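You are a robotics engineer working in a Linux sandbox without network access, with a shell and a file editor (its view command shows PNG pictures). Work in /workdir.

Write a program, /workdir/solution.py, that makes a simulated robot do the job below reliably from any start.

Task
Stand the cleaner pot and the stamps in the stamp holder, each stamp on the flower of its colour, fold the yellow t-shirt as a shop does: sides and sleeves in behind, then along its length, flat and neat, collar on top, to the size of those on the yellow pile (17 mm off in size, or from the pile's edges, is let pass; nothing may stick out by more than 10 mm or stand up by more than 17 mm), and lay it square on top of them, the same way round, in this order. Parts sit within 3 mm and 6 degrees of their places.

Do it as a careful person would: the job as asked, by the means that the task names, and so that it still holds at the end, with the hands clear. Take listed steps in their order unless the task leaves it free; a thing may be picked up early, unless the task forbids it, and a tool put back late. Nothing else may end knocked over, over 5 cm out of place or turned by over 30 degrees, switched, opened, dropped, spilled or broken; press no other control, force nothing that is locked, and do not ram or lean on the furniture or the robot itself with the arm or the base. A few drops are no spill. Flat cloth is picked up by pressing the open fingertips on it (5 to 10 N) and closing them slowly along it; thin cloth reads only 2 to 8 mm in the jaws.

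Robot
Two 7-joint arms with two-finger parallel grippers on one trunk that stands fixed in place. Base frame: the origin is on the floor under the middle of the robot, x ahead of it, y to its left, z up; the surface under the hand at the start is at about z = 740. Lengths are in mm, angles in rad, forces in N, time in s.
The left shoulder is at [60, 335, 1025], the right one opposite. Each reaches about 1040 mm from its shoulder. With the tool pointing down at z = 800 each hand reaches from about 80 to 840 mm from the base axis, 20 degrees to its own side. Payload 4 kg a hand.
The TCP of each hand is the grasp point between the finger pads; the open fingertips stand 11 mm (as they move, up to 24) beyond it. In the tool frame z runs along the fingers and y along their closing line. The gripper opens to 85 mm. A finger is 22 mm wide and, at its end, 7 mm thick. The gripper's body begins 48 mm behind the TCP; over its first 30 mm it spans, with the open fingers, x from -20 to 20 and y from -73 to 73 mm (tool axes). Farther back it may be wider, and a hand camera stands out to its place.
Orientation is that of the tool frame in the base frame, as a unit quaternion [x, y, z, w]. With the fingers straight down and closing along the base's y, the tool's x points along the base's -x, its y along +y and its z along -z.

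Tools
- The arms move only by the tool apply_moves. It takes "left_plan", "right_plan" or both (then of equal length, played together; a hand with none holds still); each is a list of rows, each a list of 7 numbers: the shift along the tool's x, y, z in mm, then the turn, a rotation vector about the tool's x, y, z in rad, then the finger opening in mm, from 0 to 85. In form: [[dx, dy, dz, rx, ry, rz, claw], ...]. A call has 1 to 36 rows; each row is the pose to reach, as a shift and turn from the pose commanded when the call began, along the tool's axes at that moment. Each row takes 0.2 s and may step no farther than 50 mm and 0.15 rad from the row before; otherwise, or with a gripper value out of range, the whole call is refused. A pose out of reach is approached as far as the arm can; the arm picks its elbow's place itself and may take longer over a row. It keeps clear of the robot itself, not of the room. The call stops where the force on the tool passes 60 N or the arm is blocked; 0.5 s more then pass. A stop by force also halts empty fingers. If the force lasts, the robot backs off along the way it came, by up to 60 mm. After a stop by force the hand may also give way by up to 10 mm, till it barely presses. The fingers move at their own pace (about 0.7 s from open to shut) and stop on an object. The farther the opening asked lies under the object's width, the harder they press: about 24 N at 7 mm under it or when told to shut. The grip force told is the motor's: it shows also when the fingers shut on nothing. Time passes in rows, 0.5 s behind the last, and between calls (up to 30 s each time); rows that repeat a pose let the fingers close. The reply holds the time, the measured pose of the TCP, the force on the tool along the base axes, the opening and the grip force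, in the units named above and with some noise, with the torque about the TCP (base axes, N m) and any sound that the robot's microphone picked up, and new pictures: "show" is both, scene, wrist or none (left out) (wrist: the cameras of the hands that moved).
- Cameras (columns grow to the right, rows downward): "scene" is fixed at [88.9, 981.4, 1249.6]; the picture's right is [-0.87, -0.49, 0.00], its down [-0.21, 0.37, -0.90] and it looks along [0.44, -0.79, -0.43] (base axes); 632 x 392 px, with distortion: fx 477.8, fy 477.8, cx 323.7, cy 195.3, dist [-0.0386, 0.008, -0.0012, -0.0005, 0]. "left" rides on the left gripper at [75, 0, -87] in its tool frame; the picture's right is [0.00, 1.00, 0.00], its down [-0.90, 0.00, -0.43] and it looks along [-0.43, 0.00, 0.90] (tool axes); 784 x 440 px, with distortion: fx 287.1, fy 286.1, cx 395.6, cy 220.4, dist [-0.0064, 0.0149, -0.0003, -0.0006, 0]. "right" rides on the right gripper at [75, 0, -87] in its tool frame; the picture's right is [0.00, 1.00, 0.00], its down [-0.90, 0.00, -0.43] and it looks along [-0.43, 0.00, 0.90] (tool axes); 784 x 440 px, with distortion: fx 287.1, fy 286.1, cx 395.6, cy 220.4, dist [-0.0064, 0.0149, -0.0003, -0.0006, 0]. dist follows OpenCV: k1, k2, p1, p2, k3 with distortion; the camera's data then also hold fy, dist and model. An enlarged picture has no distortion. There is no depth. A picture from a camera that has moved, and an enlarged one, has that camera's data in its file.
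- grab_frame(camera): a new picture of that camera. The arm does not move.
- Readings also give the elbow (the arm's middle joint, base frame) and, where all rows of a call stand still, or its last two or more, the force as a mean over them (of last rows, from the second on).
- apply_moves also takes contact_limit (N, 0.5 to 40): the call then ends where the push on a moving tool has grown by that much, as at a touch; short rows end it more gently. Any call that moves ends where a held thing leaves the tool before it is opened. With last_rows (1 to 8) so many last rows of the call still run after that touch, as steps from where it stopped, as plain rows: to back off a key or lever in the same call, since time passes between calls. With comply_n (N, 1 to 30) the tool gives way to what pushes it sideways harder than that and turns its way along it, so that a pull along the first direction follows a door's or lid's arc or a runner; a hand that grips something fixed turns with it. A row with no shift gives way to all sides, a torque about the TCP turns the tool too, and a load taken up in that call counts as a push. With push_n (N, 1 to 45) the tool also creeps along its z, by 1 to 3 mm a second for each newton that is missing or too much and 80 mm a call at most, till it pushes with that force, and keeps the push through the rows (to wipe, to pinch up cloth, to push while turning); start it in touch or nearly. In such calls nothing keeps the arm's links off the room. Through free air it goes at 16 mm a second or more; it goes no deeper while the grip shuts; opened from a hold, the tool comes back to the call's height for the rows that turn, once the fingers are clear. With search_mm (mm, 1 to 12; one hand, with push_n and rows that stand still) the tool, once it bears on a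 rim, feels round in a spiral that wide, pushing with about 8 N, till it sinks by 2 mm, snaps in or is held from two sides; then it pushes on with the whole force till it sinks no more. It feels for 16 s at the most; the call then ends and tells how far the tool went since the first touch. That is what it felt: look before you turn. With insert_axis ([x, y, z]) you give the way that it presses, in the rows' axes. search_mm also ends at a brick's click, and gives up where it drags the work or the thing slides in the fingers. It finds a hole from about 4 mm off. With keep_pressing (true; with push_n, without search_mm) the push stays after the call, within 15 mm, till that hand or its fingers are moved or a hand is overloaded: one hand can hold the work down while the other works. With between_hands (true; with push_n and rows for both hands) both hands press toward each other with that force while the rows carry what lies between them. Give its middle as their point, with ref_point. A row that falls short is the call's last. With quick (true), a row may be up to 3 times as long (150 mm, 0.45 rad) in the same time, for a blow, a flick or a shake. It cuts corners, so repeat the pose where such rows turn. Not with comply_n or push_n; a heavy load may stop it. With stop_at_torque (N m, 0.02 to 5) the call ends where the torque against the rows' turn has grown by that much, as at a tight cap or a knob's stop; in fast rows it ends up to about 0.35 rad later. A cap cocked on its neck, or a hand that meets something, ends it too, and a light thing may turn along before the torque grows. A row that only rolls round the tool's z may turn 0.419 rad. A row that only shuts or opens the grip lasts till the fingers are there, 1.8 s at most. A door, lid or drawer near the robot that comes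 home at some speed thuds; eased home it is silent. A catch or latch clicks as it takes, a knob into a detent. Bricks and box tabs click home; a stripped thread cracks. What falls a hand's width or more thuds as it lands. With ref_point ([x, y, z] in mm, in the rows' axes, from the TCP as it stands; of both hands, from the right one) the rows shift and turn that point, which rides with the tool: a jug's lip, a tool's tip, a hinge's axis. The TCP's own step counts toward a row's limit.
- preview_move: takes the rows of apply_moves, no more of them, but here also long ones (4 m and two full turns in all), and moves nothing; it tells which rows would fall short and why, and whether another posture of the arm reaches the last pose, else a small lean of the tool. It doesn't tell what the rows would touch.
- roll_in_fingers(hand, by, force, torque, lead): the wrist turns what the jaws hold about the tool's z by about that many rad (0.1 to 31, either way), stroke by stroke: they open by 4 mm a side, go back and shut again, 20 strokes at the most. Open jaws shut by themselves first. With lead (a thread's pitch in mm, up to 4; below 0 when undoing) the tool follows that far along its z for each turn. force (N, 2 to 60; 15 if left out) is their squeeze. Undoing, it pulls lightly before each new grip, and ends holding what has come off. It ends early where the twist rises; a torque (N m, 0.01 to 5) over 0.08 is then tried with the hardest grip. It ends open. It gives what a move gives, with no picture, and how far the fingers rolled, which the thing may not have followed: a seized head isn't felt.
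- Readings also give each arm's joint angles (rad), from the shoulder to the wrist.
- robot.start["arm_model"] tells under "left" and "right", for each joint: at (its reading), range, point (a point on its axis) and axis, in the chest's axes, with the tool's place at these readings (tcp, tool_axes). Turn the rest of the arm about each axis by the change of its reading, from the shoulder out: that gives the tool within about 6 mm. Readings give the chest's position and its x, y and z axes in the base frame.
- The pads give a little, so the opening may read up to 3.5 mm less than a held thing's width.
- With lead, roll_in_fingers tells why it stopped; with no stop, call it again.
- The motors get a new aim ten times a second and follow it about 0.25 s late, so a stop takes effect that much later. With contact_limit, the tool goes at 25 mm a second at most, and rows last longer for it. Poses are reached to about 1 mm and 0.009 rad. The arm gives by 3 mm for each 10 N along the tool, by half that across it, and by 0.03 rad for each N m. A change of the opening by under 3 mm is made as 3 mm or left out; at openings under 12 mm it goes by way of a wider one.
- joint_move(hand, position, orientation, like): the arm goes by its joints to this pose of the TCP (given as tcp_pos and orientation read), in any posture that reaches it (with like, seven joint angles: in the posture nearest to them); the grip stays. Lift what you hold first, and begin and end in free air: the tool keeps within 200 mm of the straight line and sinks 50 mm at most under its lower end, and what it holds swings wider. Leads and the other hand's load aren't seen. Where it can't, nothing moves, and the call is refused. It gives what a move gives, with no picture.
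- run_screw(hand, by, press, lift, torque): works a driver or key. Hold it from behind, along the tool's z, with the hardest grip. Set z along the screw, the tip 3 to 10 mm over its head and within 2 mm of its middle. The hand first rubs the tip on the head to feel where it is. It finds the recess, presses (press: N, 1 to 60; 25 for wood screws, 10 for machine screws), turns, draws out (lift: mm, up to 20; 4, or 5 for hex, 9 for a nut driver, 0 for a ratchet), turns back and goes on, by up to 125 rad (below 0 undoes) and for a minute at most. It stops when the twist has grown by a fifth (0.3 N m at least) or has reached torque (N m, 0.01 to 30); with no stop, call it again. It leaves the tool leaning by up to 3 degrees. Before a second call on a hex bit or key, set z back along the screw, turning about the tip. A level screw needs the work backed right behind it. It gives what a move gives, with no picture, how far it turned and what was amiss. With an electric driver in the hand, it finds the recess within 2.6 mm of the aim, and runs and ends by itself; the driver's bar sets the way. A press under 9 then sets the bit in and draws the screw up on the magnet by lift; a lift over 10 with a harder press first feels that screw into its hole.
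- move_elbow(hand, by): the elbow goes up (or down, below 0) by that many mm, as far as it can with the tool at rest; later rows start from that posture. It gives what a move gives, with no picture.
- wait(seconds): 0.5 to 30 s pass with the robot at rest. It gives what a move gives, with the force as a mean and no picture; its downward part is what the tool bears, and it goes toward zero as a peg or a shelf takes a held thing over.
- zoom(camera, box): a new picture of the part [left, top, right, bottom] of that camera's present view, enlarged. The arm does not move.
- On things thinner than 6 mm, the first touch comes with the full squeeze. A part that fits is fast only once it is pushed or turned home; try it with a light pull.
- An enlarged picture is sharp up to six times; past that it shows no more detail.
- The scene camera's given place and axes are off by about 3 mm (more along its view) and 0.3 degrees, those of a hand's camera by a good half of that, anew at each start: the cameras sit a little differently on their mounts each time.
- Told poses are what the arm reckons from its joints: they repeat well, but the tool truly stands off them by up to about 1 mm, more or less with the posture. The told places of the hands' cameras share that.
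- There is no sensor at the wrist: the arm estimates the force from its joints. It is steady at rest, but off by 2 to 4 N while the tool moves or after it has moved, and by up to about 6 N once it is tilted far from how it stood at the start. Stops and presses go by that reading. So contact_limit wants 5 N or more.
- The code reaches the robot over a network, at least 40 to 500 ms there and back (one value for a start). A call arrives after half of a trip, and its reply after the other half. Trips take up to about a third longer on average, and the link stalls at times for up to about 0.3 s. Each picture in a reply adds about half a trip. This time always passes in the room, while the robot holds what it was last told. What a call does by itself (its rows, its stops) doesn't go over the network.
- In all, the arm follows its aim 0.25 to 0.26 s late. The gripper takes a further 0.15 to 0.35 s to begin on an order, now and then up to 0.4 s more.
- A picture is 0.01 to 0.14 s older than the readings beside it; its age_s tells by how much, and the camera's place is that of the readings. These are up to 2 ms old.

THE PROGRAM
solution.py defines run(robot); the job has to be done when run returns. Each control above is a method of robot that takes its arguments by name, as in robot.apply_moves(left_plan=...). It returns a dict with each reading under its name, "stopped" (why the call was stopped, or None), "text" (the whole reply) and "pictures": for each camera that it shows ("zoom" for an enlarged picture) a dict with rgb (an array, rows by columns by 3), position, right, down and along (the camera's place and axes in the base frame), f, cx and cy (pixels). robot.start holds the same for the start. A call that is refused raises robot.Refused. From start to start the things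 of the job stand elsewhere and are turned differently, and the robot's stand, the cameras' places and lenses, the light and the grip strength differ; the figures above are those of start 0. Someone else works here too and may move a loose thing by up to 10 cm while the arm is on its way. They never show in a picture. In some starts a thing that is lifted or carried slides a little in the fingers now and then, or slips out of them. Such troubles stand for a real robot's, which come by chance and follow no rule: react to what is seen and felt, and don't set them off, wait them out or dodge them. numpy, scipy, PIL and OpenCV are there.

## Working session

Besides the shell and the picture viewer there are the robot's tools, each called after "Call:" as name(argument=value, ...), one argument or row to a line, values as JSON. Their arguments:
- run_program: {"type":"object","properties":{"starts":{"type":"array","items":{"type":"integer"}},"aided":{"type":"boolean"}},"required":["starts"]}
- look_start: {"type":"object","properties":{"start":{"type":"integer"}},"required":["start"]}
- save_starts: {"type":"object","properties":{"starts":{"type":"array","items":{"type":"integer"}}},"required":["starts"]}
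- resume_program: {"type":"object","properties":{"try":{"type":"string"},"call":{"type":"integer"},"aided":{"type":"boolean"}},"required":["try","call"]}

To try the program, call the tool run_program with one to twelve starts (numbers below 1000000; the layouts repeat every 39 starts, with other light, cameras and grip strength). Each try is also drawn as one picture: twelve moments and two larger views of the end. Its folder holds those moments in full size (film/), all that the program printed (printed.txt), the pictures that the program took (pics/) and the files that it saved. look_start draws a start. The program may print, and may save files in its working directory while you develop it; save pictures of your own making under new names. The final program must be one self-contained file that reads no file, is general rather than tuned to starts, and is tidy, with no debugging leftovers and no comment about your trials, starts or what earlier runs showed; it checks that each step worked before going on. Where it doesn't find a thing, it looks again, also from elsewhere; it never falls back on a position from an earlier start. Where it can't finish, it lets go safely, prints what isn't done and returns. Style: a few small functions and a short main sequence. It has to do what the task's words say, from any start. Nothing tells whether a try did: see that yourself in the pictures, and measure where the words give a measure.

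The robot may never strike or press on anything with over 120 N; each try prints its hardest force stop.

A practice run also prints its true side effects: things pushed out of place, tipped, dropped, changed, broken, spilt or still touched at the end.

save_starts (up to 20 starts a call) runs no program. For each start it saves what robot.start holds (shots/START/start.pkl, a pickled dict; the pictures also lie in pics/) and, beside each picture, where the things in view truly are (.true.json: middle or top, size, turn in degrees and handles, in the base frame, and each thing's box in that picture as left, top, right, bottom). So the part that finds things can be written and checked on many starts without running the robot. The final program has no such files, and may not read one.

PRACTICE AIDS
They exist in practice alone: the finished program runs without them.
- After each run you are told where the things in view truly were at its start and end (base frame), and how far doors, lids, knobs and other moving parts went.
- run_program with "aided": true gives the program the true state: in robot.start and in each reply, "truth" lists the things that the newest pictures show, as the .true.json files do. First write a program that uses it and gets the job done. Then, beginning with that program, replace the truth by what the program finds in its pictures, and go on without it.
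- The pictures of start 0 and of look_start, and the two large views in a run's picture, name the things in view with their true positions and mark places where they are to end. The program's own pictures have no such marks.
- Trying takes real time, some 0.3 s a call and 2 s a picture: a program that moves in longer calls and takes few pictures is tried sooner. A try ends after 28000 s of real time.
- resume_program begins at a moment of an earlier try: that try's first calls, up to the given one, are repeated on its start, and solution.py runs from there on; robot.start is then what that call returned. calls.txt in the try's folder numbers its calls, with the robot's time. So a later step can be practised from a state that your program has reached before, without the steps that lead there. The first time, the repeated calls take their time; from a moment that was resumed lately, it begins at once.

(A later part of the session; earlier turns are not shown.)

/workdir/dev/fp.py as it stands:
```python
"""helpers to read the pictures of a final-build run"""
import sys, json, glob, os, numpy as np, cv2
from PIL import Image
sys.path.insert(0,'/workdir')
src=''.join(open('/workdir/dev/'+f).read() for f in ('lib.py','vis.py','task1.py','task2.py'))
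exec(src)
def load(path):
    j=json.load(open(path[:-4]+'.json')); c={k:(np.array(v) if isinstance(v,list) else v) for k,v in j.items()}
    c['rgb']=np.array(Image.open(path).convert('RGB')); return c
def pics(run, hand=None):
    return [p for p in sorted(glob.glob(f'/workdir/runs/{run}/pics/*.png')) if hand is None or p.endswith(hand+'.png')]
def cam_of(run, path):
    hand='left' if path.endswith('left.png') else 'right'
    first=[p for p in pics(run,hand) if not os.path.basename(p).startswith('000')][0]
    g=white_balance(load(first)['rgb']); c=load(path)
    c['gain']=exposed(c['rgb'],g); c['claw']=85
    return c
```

Call:
run_program(
  starts=[3003,3004,3005,3006,3007,3008,3009,3010,3011,3012,3013,3014],
)

```text
start 3003: the program ran to its end; ended at 486 s after 264 calls; force stops 0; side effects: none; picture: runs/041_start3003/film.png
truly, at the start (base frame, mm): red fabric stamp middle [400.0, 541.0, 764.0], turned -64.0 degrees; blue fabric stamp middle [437.0, 249.0, 764.0], turned -86.0 degrees; green fabric stamp middle [364.0, 431.0, 764.0], turned -52.0 degrees; purple fabric stamp middle [446.0, 479.0, 764.0], turned -11.0 degrees; pink fabric stamp middle [440.0, 320.0, 764.0], turned -90.0 degrees; orange fabric stamp middle [479.0, 381.0, 764.0], turned -86.0 degrees; cleaner pot middle [707.0, -271.0, 769.0], turned 169.0 degrees; yellow t-shirt middle [576.0, 1.0, 742.0], its own corners (two of the hem, then the upper outer ends) [[321.0, 129.0, 742.0], [373.0, -200.0, 742.0], [729.0, -230.0, 743.0], [650.0, 268.0, 743.0]], the middle of its top edge [776.0, 33.0, 742.0], 100% lying open; stamp holder middle [621.0, 400.0, 751.0], turned -90.0 degrees; leaflet middle [866.0, 385.0, 873.0], turned -84.0 degrees
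truly, at the end (base frame, mm): red fabric stamp middle [556.0, 458.0, 777.0], turned -90.0 degrees; blue fabric stamp middle [557.0, 400.0, 777.0], turned -90.0 degrees; green fabric stamp middle [556.0, 343.0, 777.0], turned -90.0 degrees; purple fabric stamp middle [622.0, 459.0, 777.0], turned -90.0 degrees; pink fabric stamp middle [622.0, 400.0, 777.0], turned -90.0 degrees; orange fabric stamp middle [622.0, 343.0, 777.0], turned -89.0 degrees; cleaner pot middle [683.0, 400.0, 782.0], turned -120.0 degrees; yellow t-shirt middle [485.0, -421.0, 792.0], its own corners (two of the hem, then the upper outer ends) [[545.0, -366.0, 788.0], [572.0, -429.0, 790.0], [494.0, -385.0, 789.0], [544.0, -446.0, 795.0]], the middle of its top edge [595.0, -386.0, 783.0], 30% lying open; folded yellow t-shirt middle [490.0, -423.0, 771.0], turned -72.0 degrees; folded yellow t-shirt middle [492.0, -428.0, 750.0], turned -74.0 degrees; stamp holder middle [621.0, 400.0, 751.0], turned -90.0 degrees
Done.

start 3004: the program ran to its end; ended at 585 s after 274 calls; force stops 0; side effects: none; picture: runs/041_start3004/film.png
truly, at the start (base frame, mm): red fabric stamp middle [552.0, 621.0, 764.0], turned -97.0 degrees; blue fabric stamp middle [535.0, 309.0, 764.0], turned -13.0 degrees; green fabric stamp middle [416.0, 479.0, 764.0], turned 108.0 degrees; purple fabric stamp middle [510.0, 553.0, 764.0], turned 53.0 degrees; pink fabric stamp middle [425.0, 325.0, 764.0], turned -80.0 degrees; orange fabric stamp middle [439.0, 386.0, 764.0], turned -85.0 degrees; cleaner pot middle [807.0, -294.0, 769.0], turned 95.0 degrees; yellow t-shirt middle [626.0, 51.0, 742.0], its own corners (two of the hem, then the upper outer ends) [[371.0, 179.0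, 742.0], [423.0, -150.0, 742.0], [779.0, -181.0, 743.0], [700.0, 318.0, 743.0]], the middle of its top edge [826.0, 83.0, 742.0], 100% lying open; stamp holder middle [671.0, 450.0, 751.0], turned -90.0 degrees
truly, at the end (base frame, mm): red fabric stamp middle [606.0, 507.0, 777.0], turned -90.0 degrees; blue fabric stamp middle [605.0, 451.0, 777.0], turned -90.0 degrees; green fabric stamp middle [606.0, 393.0, 777.0], turned 90.0 degrees; purple fabric stamp middle [673.0, 508.0, 777.0], turned 90.0 degrees; pink fabric stamp middle [672.0, 451.0, 777.0], turned -90.0 degrees; orange fabric stamp middle [671.0, 392.0, 777.0], turned -90.0 degrees; cleaner pot middle [734.0, 450.0, 782.0], turned 156.0 degrees; yellow t-shirt middle [555.0, -302.0, 792.0], its own corners (two of the hem, then the upper outer ends) [[640.0, -295.0, 790.0], [618.0, -350.0, 791.0], [586.0, -265.0, 790.0], [584.0, -354.0, 796.0]], the middle of its top edge [674.0, -335.0, 781.0], 29% lying open; folded yellow t-shirt middle [558.0, -306.0, 771.0], turned -108.0 degrees; stamp holder middle [671.0, 450.0, 751.0], turned -90.0 degrees; folded yellow t-shirt middle [553.0, -312.0, 750.0], turned -111.0 degrees
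Done.

start 3005: the program ran to its end; ended at 467 s after 261 calls; force stops 0; side effects: none; picture: runs/041_start3005/film.png
truly, at the start (base frame, mm): red fabric stamp middle [399.0, 452.0, 764.0], turned -70.0 degrees; blue fabric stamp middle [368.0, 104.0, 764.0], turned -48.0 degrees; green fabric stamp middle [411.0, 216.0, 764.0], turned -56.0 degrees; purple fabric stamp middle [299.0, 316.0, 764.0], turned -177.0 degrees; pink fabric stamp middle [299.0, 139.0, 764.0], turned -81.0 degrees; orange fabric stamp middle [419.0, 373.0, 764.0], turned -49.0 degrees; cleaner pot middle [698.0, -400.0, 769.0], turned -105.0 degrees; yellow t-shirt middle [526.0, -99.0, 742.0], its own corners (two of the hem, then the upper outer ends) [[271.0, 29.0, 742.0], [323.0, -300.0, 742.0], [679.0, -330.0, 743.0], [600.0, 168.0, 743.0]], the middle of its top edge [726.0, -67.0, 742.0], 100% lying open; stamp holder middle [571.0, 300.0, 751.0], turned -90.0 degrees; leaflet middle [791.0, 310.0, 873.0], turned -92.0 degrees
truly, at the end (base frame, mm): red fabric stamp middle [505.0, 358.0, 777.0], turned -90.0 degrees; blue fabric stamp middle [506.0, 300.0, 777.0], turned -90.0 degrees; green fabric stamp middle [506.0, 243.0, 777.0], turned -90.0 degrees; purple fabric stamp middle [572.0, 357.0, 777.0], turned -90.0 degrees; pink fabric stamp middle [572.0, 301.0, 777.0], turned -90.0 degrees; orange fabric stamp middle [573.0, 242.0, 777.0], turned -90.0 degrees; cleaner pot middle [633.0, 300.0, 782.0], turned -21.0 degrees; yellow t-shirt middle [500.0, -510.0, 792.0], its own corners (two of the hem, then the upper outer ends) [[569.0, -452.0, 788.0], [582.0, -519.0, 791.0], [512.0, -462.0, 790.0], [560.0, -545.0, 795.0]], the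 middle of its top edge [621.0, -489.0, 772.0], 29% lying open; folded yellow t-shirt middle [499.0, -511.0, 771.0], turned -75.0 degrees; folded yellow t-shirt middle [501.0, -513.0, 750.0], turned -78.0 degrees; stamp holder middle [571.0, 300.0, 751.0], turned -90.0 degrees
Done.

start 3006: the program ran to its end; ended at 489 s after 251 calls; force stops 0; side effects: none; picture: runs/041_start3006/film.png
truly, at the start (base frame, mm): red fabric stamp middle [386.0, 388.0, 764.0], turned -47.0 degrees; blue fabric stamp middle [375.0, 150.0, 764.0], turned -99.0 degrees; green fabric stamp middle [383.0, 327.0, 764.0], turned -172.0 degrees; purple fabric stamp middle [469.0, 428.0, 764.0], turned -92.0 degrees; pink fabric stamp middle [495.0, 108.0, 764.0], turned -91.0 degrees; orange fabric stamp middle [398.0, 213.0, 764.0], turned -67.0 degrees; cleaner pot middle [784.0, -455.0, 769.0], turned -42.0 degrees; yellow t-shirt middle [576.0, -99.0, 742.0], its own corners (two of the hem, then the upper outer ends) [[321.0, 29.0, 742.0], [373.0, -300.0, 742.0], [729.0, -330.0, 743.0], [650.0, 168.0, 743.0]], the middle of its top edge [776.0, -67.0, 742.0], 100% lying open; stamp holder middle [621.0, 300.0, 751.0], turned -90.0 degrees; leaflet middle [911.0, 314.0, 873.0], turned -96.0 degrees; folded yellow t-shirt middle [495.0, -541.0, 771.0], turned -67.0 degrees
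truly, at the end (base frame, mm): red fabric stamp middle [555.0, 358.0, 777.0], turned -90.0 degrees; blue fabric stamp middle [555.0, 299.0, 777.0], turned -90.0 degrees; green fabric stamp middle [555.0, 242.0, 777.0], turned -90.0 degrees; purple fabric stamp middle [622.0, 358.0, 777.0], turned -90.0 degrees; pink fabric stamp middle [622.0, 300.0, 777.0], turned -90.0 degrees; orange fabric stamp middle [621.0, 241.0, 777.0], turned -90.0 degrees; cleaner pot middle [683.0, 299.0, 782.0], turned 91.0 degrees; yellow t-shirt middle [496.0, -543.0, 792.0], its own corners (two of the hem, then the upper outer ends) [[563.0, -465.0, 790.0], [578.0, -539.0, 790.0], [522.0, -480.0, 791.0], [550.0, -570.0, 795.0]], the middle of its top edge [599.0, -496.0, 782.0], 29% lying open; folded yellow t-shirt middle [495.0, -541.0, 771.0], turned -67.0 degrees; folded yellow t-shirt middle [497.0, -550.0, 750.0], turned -69.0 degrees; stamp holder middle [620.0, 300.0, 751.0], turned -90.0 degrees
Done.

start 3007: the program ran to its end; ended at 471 s after 251 calls; force stops 0; side effects: none; picture: runs/041_start3007/film.png
truly, at the start (base frame, mm): red fabric stamp middle [401.0, 403.0, 764.0], turned -86.0 degrees; blue fabric stamp middle [425.0, 159.0, 764.0], turned -100.0 degrees; green fabric stamp middle [417.0, 335.0, 764.0], turned -52.0 degrees; purple fabric stamp middle [488.0, 391.0, 764.0], turned -159.0 degrees; pink fabric stamp middle [427.0, 251.0, 764.0], turned 51.0 degrees; orange fabric stamp middle [535.0, 279.0, 764.0], turned -125.0 degrees; cleaner pot middle [792.0, -491.0, 769.0], turned -177.0 degrees; yellow t-shirt middle [626.0, -99.0, 742.0], its own corners (two of the hem, then the upper outer ends) [[371.0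, 29.0, 742.0], [423.0, -300.0, 742.0], [779.0, -331.0, 743.0], [700.0, 168.0, 743.0]], the middle of its top edge [826.0, -67.0, 742.0], 100% lying open; stamp holder middle [671.0, 300.0, 751.0], turned -90.0 degrees
truly, at the end (base frame, mm): red fabric stamp middle [604.0, 358.0, 777.0], turned -90.0 degrees; blue fabric stamp middle [605.0, 300.0, 777.0], turned -89.0 degrees; green fabric stamp middle [605.0, 242.0, 777.0], turned -90.0 degrees; purple fabric stamp middle [670.0, 357.0, 777.0], turned -90.0 degrees; pink fabric stamp middle [670.0, 300.0, 777.0], turned 90.0 degrees; orange fabric stamp middle [670.0, 241.0, 777.0], turned -90.0 degrees; cleaner pot middle [732.0, 299.0, 782.0], turned -93.0 degrees; yellow t-shirt middle [574.0, -460.0, 792.0], its own corners (two of the hem, then the upper outer ends) [[658.0, -427.0, 790.0], [656.0, -493.0, 790.0], [610.0, -405.0, 791.0], [620.0, -510.0, 795.0]], the middle of its top edge [692.0, -470.0, 782.0], 28% lying open; folded yellow t-shirt middle [576.0, -456.0, 771.0], turned -90.0 degrees; folded yellow t-shirt middle [574.0, -465.0, 750.0], turned -93.0 degrees
Done.

start 3008: the program ran to its end; ended at 478 s after 234 calls; force stops 0; side effects: none; picture: runs/041_start3008/film.png
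truly, at the start (base frame, mm): red fabric stamp middle [333.0, 562.0, 764.0], turned -87.0 degrees; blue fabric stamp middle [400.0, 339.0, 764.0], turned -100.0 degrees; green fabric stamp middle [307.0, 460.0, 764.0], turned -136.0 degrees; purple fabric stamp middle [502.0, 587.0, 764.0], turned -67.0 degrees; pink fabric stamp middle [317.0, 256.0, 764.0], turned -105.0 degrees; orange fabric stamp middle [371.0, 403.0, 764.0], turned -89.0 degrees; cleaner pot middle [621.0, -222.0, 769.0], turned -86.0 degrees; yellow t-shirt middle [526.0, 51.0, 742.0], its own corners (two of the hem, then the upper outer ends) [[271.0, 179.0, 742.0], [323.0, -150.0, 742.0], [679.0, -180.0, 743.0], [600.0, 318.0, 743.0]], the middle of its top edge [726.0, 83.0, 742.0], 100% lying open; stamp holder middle [571.0, 450.0, 751.0], turned -90.0 degrees; folded yellow t-shirt middle [414.0, -280.0, 771.0], turned -85.0 degrees; folded yellow t-shirt middle [416.0, -285.0, 750.0], turned -88.0 degrees; leaflet middle [824.0, 478.0, 873.0], turned -98.0 degrees
truly, at the end (base frame, mm): red fabric stamp middle [505.0, 507.0, 777.0], turned -90.0 degrees; blue fabric stamp middle [505.0, 450.0, 777.0], turned -90.0 degrees; green fabric stamp middle [505.0, 393.0, 777.0], turned -90.0 degrees; purple fabric stamp middle [572.0, 508.0, 777.0], turned -90.0 degrees; pink fabric stamp middle [571.0, 450.0, 777.0], turned -90.0 degrees; orange fabric stamp middle [572.0, 391.0, 777.0], turned -90.0 degrees; cleaner pot middle [633.0, 450.0, 782.0], turned -41.0 degrees; yellow t-shirt middle [415.0, -284.0, 792.0], its own corners (two of the hem, then the upper outer ends) [[498.0, -242.0, 787.0], [500.0, -318.0, 792.0], [430.0, -260.0, 789.0], [467.0, -317.0, 796.0]], the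 middle of its top edge [528.0, -275.0, 782.0], 29% lying open; stamp holder middle [571.0, 450.0, 751.0], turned -90.0 degrees; folded yellow t-shirt middle [414.0, -280.0, 771.0], turned -85.0 degrees; folded yellow t-shirt middle [416.0, -285.0, 750.0], turned -88.0 degrees
Done.

start 3009: the program ran to its end; ended at 577 s after 299 calls; force stops 0; side effects: none; picture: runs/041_start3009/film.png
truly, at the start (base frame, mm): red fabric stamp middle [352.0, 396.0, 764.0], turned -97.0 degrees; blue fabric stamp middle [451.0, 151.0, 764.0], turned -98.0 degrees; green fabric stamp middle [356.0, 333.0, 764.0], turned -43.0 degrees; purple fabric stamp middle [451.0, 404.0, 764.0], turned -104.0 degrees; pink fabric stamp middle [384.0, 230.0, 764.0], turned -79.0 degrees; orange fabric stamp middle [446.0, 334.0, 764.0], turned -118.0 degrees; cleaner pot middle [739.0, -493.0, 769.0], turned -120.0 degrees; yellow t-shirt middle [576.0, -99.0, 742.0], its own corners (two of the hem, then the upper outer ends) [[321.0, 29.0, 742.0], [373.0, -300.0, 742.0], [729.0, -330.0, 743.0], [650.0, 168.0, 743.0]], the middle of its top edge [776.0, -67.0, 742.0], 100% lying open; stamp holder middle [621.0, 300.0, 751.0], turned -90.0 degrees
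truly, at the end (base frame, mm): red fabric stamp middle [556.0, 358.0, 777.0], turned -90.0 degrees; blue fabric stamp middle [556.0, 301.0, 777.0], turned -91.0 degrees; green fabric stamp middle [555.0, 243.0, 777.0], turned -91.0 degrees; purple fabric stamp middle [622.0, 359.0, 777.0], turned -90.0 degrees; pink fabric stamp middle [621.0, 301.0, 777.0], turned -90.0 degrees; orange fabric stamp middle [621.0, 242.0, 777.0], turned -90.0 degrees; cleaner pot middle [685.0, 300.0, 782.0], turned -15.0 degrees; yellow t-shirt middle [511.0, -521.0, 792.0], its own corners (two of the hem, then the upper outer ends) [[584.0, -455.0, 791.0], [590.0, -525.0, 790.0], [542.0, -459.0, 791.0], [568.0, -553.0, 795.0]], the middle of its top edge [623.0, -488.0, 782.0], 29% lying open; folded yellow t-shirt middle [512.0, -522.0, 771.0], turned -76.0 degrees; folded yellow t-shirt middle [514.0, -524.0, 750.0], turned -78.0 degrees; stamp holder middle [621.0, 300.0, 751.0], turned -90.0 degrees
Done.

start 3010: the program ran to its end; ended at 483 s after 254 calls; force stops 0; side effects: none; picture: runs/041_start3010/film.png
truly, at the start (base frame, mm): red fabric stamp middle [336.0, 517.0, 764.0], turned -72.0 degrees; blue fabric stamp middle [438.0, 221.0, 764.0], turned -109.0 degrees; green fabric stamp middle [393.0, 336.0, 764.0], turned 149.0 degrees; purple fabric stamp middle [343.0, 450.0, 764.0], turned -69.0 degrees; pink fabric stamp middle [311.0, 360.0, 764.0], turned -115.0 degrees; orange fabric stamp middle [436.0, 451.0, 764.0], turned -160.0 degrees; cleaner pot middle [744.0, -298.0, 769.0], turned -146.0 degrees; yellow t-shirt middle [526.0, 1.0, 742.0], its own corners (two of the hem, then the upper outer ends) [[271.0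, 129.0, 742.0], [323.0, -200.0, 742.0], [679.0, -230.0, 743.0], [600.0, 268.0, 743.0]], the middle of its top edge [726.0, 33.0, 742.0], 100% lying open; stamp holder middle [571.0, 400.0, 751.0], turned -90.0 degrees; leaflet middle [878.0, 448.0, 873.0], turned -91.0 degrees
truly, at the end (base frame, mm): red fabric stamp middle [505.0, 459.0, 777.0], turned -90.0 degrees; blue fabric stamp middle [506.0, 401.0, 777.0], turned -90.0 degrees; green fabric stamp middle [505.0, 342.0, 777.0], turned 90.0 degrees; purple fabric stamp middle [572.0, 459.0, 777.0], turned -90.0 degrees; pink fabric stamp middle [572.0, 400.0, 777.0], turned -90.0 degrees; orange fabric stamp middle [571.0, 343.0, 777.0], turned -90.0 degrees; cleaner pot middle [633.0, 401.0, 782.0], turned -58.0 degrees; yellow t-shirt middle [486.0, -397.0, 792.0], its own corners (two of the hem, then the upper outer ends) [[549.0, -342.0, 788.0], [573.0, -410.0, 790.0], [502.0, -362.0, 787.0], [544.0, -432.0, 796.0]], the middle of its top edge [596.0, -358.0, 783.0], 29% lying open; folded yellow t-shirt middle [490.0, -391.0, 771.0], turned -71.0 degrees; folded yellow t-shirt middle [492.0, -396.0, 750.0], turned -74.0 degrees; stamp holder middle [571.0, 400.0, 751.0], turned -90.0 degrees
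Done.

start 3011: the program ran to its end; ended at 505 s after 261 calls; force stops 0; side effects: none; picture: runs/041_start3011/film.png
truly, at the start (base frame, mm): red fabric stamp middle [445.0, 577.0, 764.0], turned -95.0 degrees; blue fabric stamp middle [391.0, 245.0, 764.0], turned -133.0 degrees; green fabric stamp middle [346.0, 413.0, 764.0], turned -51.0 degrees; purple fabric stamp middle [433.0, 495.0, 764.0], turned -89.0 degrees; pink fabric stamp middle [393.0, 314.0, 764.0], turned -69.0 degrees; orange fabric stamp middle [326.0, 301.0, 764.0], turned -8.0 degrees; cleaner pot middle [791.0, -247.0, 769.0], turned -76.0 degrees; yellow t-shirt middle [526.0, 1.0, 742.0], its own corners (two of the hem, then the upper outer ends) [[271.0, 129.0, 742.0], [323.0, -200.0, 742.0], [679.0, -230.0, 743.0], [600.0, 268.0, 743.0]], the middle of its top edge [726.0, 33.0, 742.0], 100% lying open; stamp holder middle [571.0, 400.0, 751.0], turned -90.0 degrees; leaflet middle [839.0, 390.0, 873.0], turned -89.0 degrees; folded yellow t-shirt middle [415.0, -313.0, 771.0], turned -89.0 degrees
truly, at the end (base frame, mm): red fabric stamp middle [505.0, 458.0, 777.0], turned -90.0 degrees; blue fabric stamp middle [505.0, 400.0, 777.0], turned -90.0 degrees; green fabric stamp middle [505.0, 342.0, 777.0], turned -90.0 degrees; purple fabric stamp middle [571.0, 459.0, 777.0], turned -90.0 degrees; pink fabric stamp middle [572.0, 401.0, 777.0], turned -90.0 degrees; orange fabric stamp middle [572.0, 342.0, 777.0], turned -90.0 degrees; cleaner pot middle [634.0, 401.0, 782.0], turned 7.0 degrees; yellow t-shirt middle [413.0, -313.0, 792.0], its own corners (two of the hem, then the upper outer ends) [[492.0, -277.0, 788.0], [490.0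, -351.0, 790.0], [439.0, -283.0, 786.0], [463.0, -362.0, 795.0]], the middle of its top edge [530.0, -313.0, 782.0], 30% lying open; folded yellow t-shirt middle [415.0, -313.0, 771.0], turned -89.0 degrees; stamp holder middle [571.0, 400.0, 751.0], turned -90.0 degrees; folded yellow t-shirt middle [414.0, -322.0, 750.0], turned -92.0 degrees
Done.

start 3012: the program ran to its end; ended at 495 s after 269 calls; force stops 0; side effects: none; picture: runs/041_start3012/film.png
truly, at the start (base frame, mm): red fabric stamp middle [433.0, 594.0, 764.0], turned -115.0 degrees; blue fabric stamp middle [475.0, 264.0, 764.0], turned -114.0 degrees; green fabric stamp middle [403.0, 470.0, 764.0], turned -24.0 degrees; purple fabric stamp middle [491.0, 566.0, 764.0], turned -96.0 degrees; pink fabric stamp middle [384.0, 315.0, 764.0], turned -96.0 degrees; orange fabric stamp middle [414.0, 384.0, 764.0], turned -4.0 degrees; cleaner pot middle [656.0, -252.0, 769.0], turned 79.0 degrees; yellow t-shirt middle [569.0, 41.0, 742.0], its own corners (two of the hem, then the upper outer ends) [[314.0, 168.0, 742.0], [367.0, -160.0, 742.0], [723.0, -190.0, 743.0], [642.0, 308.0, 743.0]], the middle of its top edge [769.0, 73.0, 742.0], 100% lying open; stamp holder middle [621.0, 450.0, 751.0], turned -90.0 degrees; folded yellow t-shirt middle [455.0, -300.0, 771.0], turned -90.0 degrees; folded yellow t-shirt middle [454.0, -309.0, 750.0], turned -92.0 degrees
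truly, at the end (base frame, mm): red fabric stamp middle [556.0, 509.0, 777.0], turned -90.0 degrees; blue fabric stamp middle [556.0, 450.0, 777.0], turned -90.0 degrees; green fabric stamp middle [555.0, 393.0, 777.0], turned -90.0 degrees; purple fabric stamp middle [622.0, 508.0, 777.0], turned -90.0 degrees; pink fabric stamp middle [623.0, 451.0, 777.0], turned -90.0 degrees; orange fabric stamp middle [623.0, 393.0, 777.0], turned -90.0 degrees; cleaner pot middle [685.0, 450.0, 782.0], turned 124.0 degrees; yellow t-shirt middle [453.0, -302.0, 792.0], its own corners (two of the hem, then the upper outer ends) [[535.0, -271.0, 789.0], [537.0, -341.0, 790.0], [476.0, -269.0, 789.0], [501.0, -345.0, 795.0]], the middle of its top edge [569.0, -299.0, 782.0], 29% lying open; stamp holder middle [621.0, 450.0, 751.0], turned -90.0 degrees; folded yellow t-shirt middle [455.0, -300.0, 771.0], turned -90.0 degrees; folded yellow t-shirt middle [454.0, -309.0, 750.0], turned -92.0 degrees
Done.

start 3013: the program ran to its end; ended at 478 s after 249 calls; force stops 0; side effects: none; picture: runs/041_start3013/film.png
truly, at the start (base frame, mm): red fabric stamp middle [376.0, 505.0, 764.0], turned -51.0 degrees; blue fabric stamp middle [411.0, 181.0, 764.0], turned 60.0 degrees; green fabric stamp middle [346.0, 387.0, 764.0], turned -67.0 degrees; purple fabric stamp middle [523.0, 484.0, 764.0], turned -75.0 degrees; pink fabric stamp middle [323.0, 141.0, 764.0], turned -59.0 degrees; orange fabric stamp middle [403.0, 274.0, 764.0], turned -74.0 degrees; cleaner pot middle [567.0, -309.0, 769.0], turned 175.0 degrees; yellow t-shirt middle [526.0, -49.0, 742.0], its own corners (two of the hem, then the upper outer ends) [[271.0, 79.0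, 742.0], [323.0, -250.0, 742.0], [679.0, -280.0, 743.0], [600.0, 218.0, 743.0]], the middle of its top edge [726.0, -17.0, 742.0], 100% lying open; stamp holder middle [571.0, 350.0, 751.0], turned -90.0 degrees
truly, at the end (base frame, mm): red fabric stamp middle [505.0, 409.0, 777.0], turned -90.0 degrees; blue fabric stamp middle [505.0, 351.0, 777.0], turned 90.0 degrees; green fabric stamp middle [504.0, 294.0, 777.0], turned -91.0 degrees; purple fabric stamp middle [571.0, 409.0, 777.0], turned -91.0 degrees; pink fabric stamp middle [571.0, 351.0, 777.0], turned -90.0 degrees; orange fabric stamp middle [570.0, 293.0, 777.0], turned -91.0 degrees; cleaner pot middle [634.0, 351.0, 782.0], turned -134.0 degrees; yellow t-shirt middle [470.0, -480.0, 793.0], its own corners (two of the hem, then the upper outer ends) [[553.0, -455.0, 787.0], [541.0, -529.0, 788.0], [501.0, -450.0, 788.0], [514.0, -526.0, 796.0]], the middle of its top edge [589.0, -513.0, 783.0], 29% lying open; folded yellow t-shirt middle [475.0, -477.0, 771.0], turned -98.0 degrees; folded yellow t-shirt middle [472.0, -491.0, 750.0], turned -101.0 degrees; stamp holder middle [570.0, 351.0, 751.0], turned -90.0 degrees
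Done.

start 3014: the program ran to its end; ended at 485 s after 251 calls; force stops 0; side effects: none; picture: runs/041_start3014/film.png
truly, at the start (base frame, mm): red fabric stamp middle [349.0, 375.0, 764.0], turned -81.0 degrees; blue fabric stamp middle [471.0, 157.0, 764.0], turned -85.0 degrees; green fabric stamp middle [455.0, 217.0, 764.0], turned -21.0 degrees; purple fabric stamp middle [525.0, 432.0, 764.0], turned -116.0 degrees; pink fabric stamp middle [360.0, 231.0, 764.0], turned -72.0 degrees; orange fabric stamp middle [427.0, 297.0, 764.0], turned -138.0 degrees; cleaner pot middle [694.0, -467.0, 769.0], turned 31.0 degrees; yellow t-shirt middle [576.0, -99.0, 742.0], its own corners (two of the hem, then the upper outer ends) [[321.0, 29.0, 742.0], [373.0, -300.0, 742.0], [729.0, -330.0, 743.0], [650.0, 168.0, 743.0]], the middle of its top edge [776.0, -67.0, 742.0], 100% lying open; stamp holder middle [621.0, 300.0, 751.0], turned -90.0 degrees; leaflet middle [898.0, 305.0, 873.0], turned -98.0 degrees
truly, at the end (base frame, mm): red fabric stamp middle [556.0, 358.0, 777.0], turned -89.0 degrees; blue fabric stamp middle [556.0, 301.0, 777.0], turned -90.0 degrees; green fabric stamp middle [555.0, 242.0, 777.0], turned -90.0 degrees; purple fabric stamp middle [622.0, 359.0, 777.0], turned -90.0 degrees; pink fabric stamp middle [622.0, 301.0, 777.0], turned -90.0 degrees; orange fabric stamp middle [621.0, 242.0, 777.0], turned -90.0 degrees; cleaner pot middle [683.0, 301.0, 782.0], turned 133.0 degrees; yellow t-shirt middle [498.0, -547.0, 792.0], its own corners (two of the hem, then the upper outer ends) [[590.0, -546.0, 790.0], [560.0, -606.0, 790.0], [535.0, -527.0, 789.0], [521.0, -614.0, 795.0]], the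 middle of its top edge [605.0, -592.0, 783.0], 29% lying open; folded yellow t-shirt middle [499.0, -545.0, 771.0], turned -112.0 degrees; folded yellow t-shirt middle [493.0, -548.0, 750.0], turned -115.0 degrees; stamp holder middle [621.0, 300.0, 751.0], turned -90.0 degrees
Done.
```

```bash
cd /workdir && python3 dev/fin.py 041
```

```text
041_start3003 [ 489. -420.] 20 edges [11.  0. -1.  2.] print 0.83 [-53.   8.] 0
041_start3004 [ 559. -304.] -18 edges [ 6.  5. -2.  5.] print 0.82 [-51.  -2.] 6
041_start3005 [ 498. -507.] 15 edges [11.  8.  2. -2.] print 0.82 [-50.   1.] 0
041_start3006 [ 496. -539.] 24 edges [15.  2. -2. -4.] print 0.79 [-50.  -5.] 0
041_start3007 [ 577. -451.] 0 edges [11.  1. -3. -9.] print 0.78 [-51.  -5.] 0
041_start3008 [ 415. -281.] 4 edges [ 15.   1. -10.   0.] print 0.81 [-50.   3.] 0
041_start3009 [ 512. -520.] 15 edges [12. -0.  1.  0.] print 0.81 [-49.  -3.] 0
041_start3010 [ 490. -392.] 20 edges [ 8. -1. -6. -8.] print 0.82 [-52.   3.] 0
041_start3011 [ 417. -311.] 2 edges [ 9.  1. -2. -2.] print 0.8 [-49.   6.] 0
041_start3012 [ 456. -299.] 0 edges [14.  3. -6.  2.] print 0.8 [-50.   5.] 0
041_start3013 [ 475. -473.] -8 edges [ 6.  0. -6. -2.] print 0.8 [-53.  -1.] -6
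041_start3014 [ 501. -543.] -22 edges [13.  1. -4. -4.] print 0.77 [-50.   3.] 0
```

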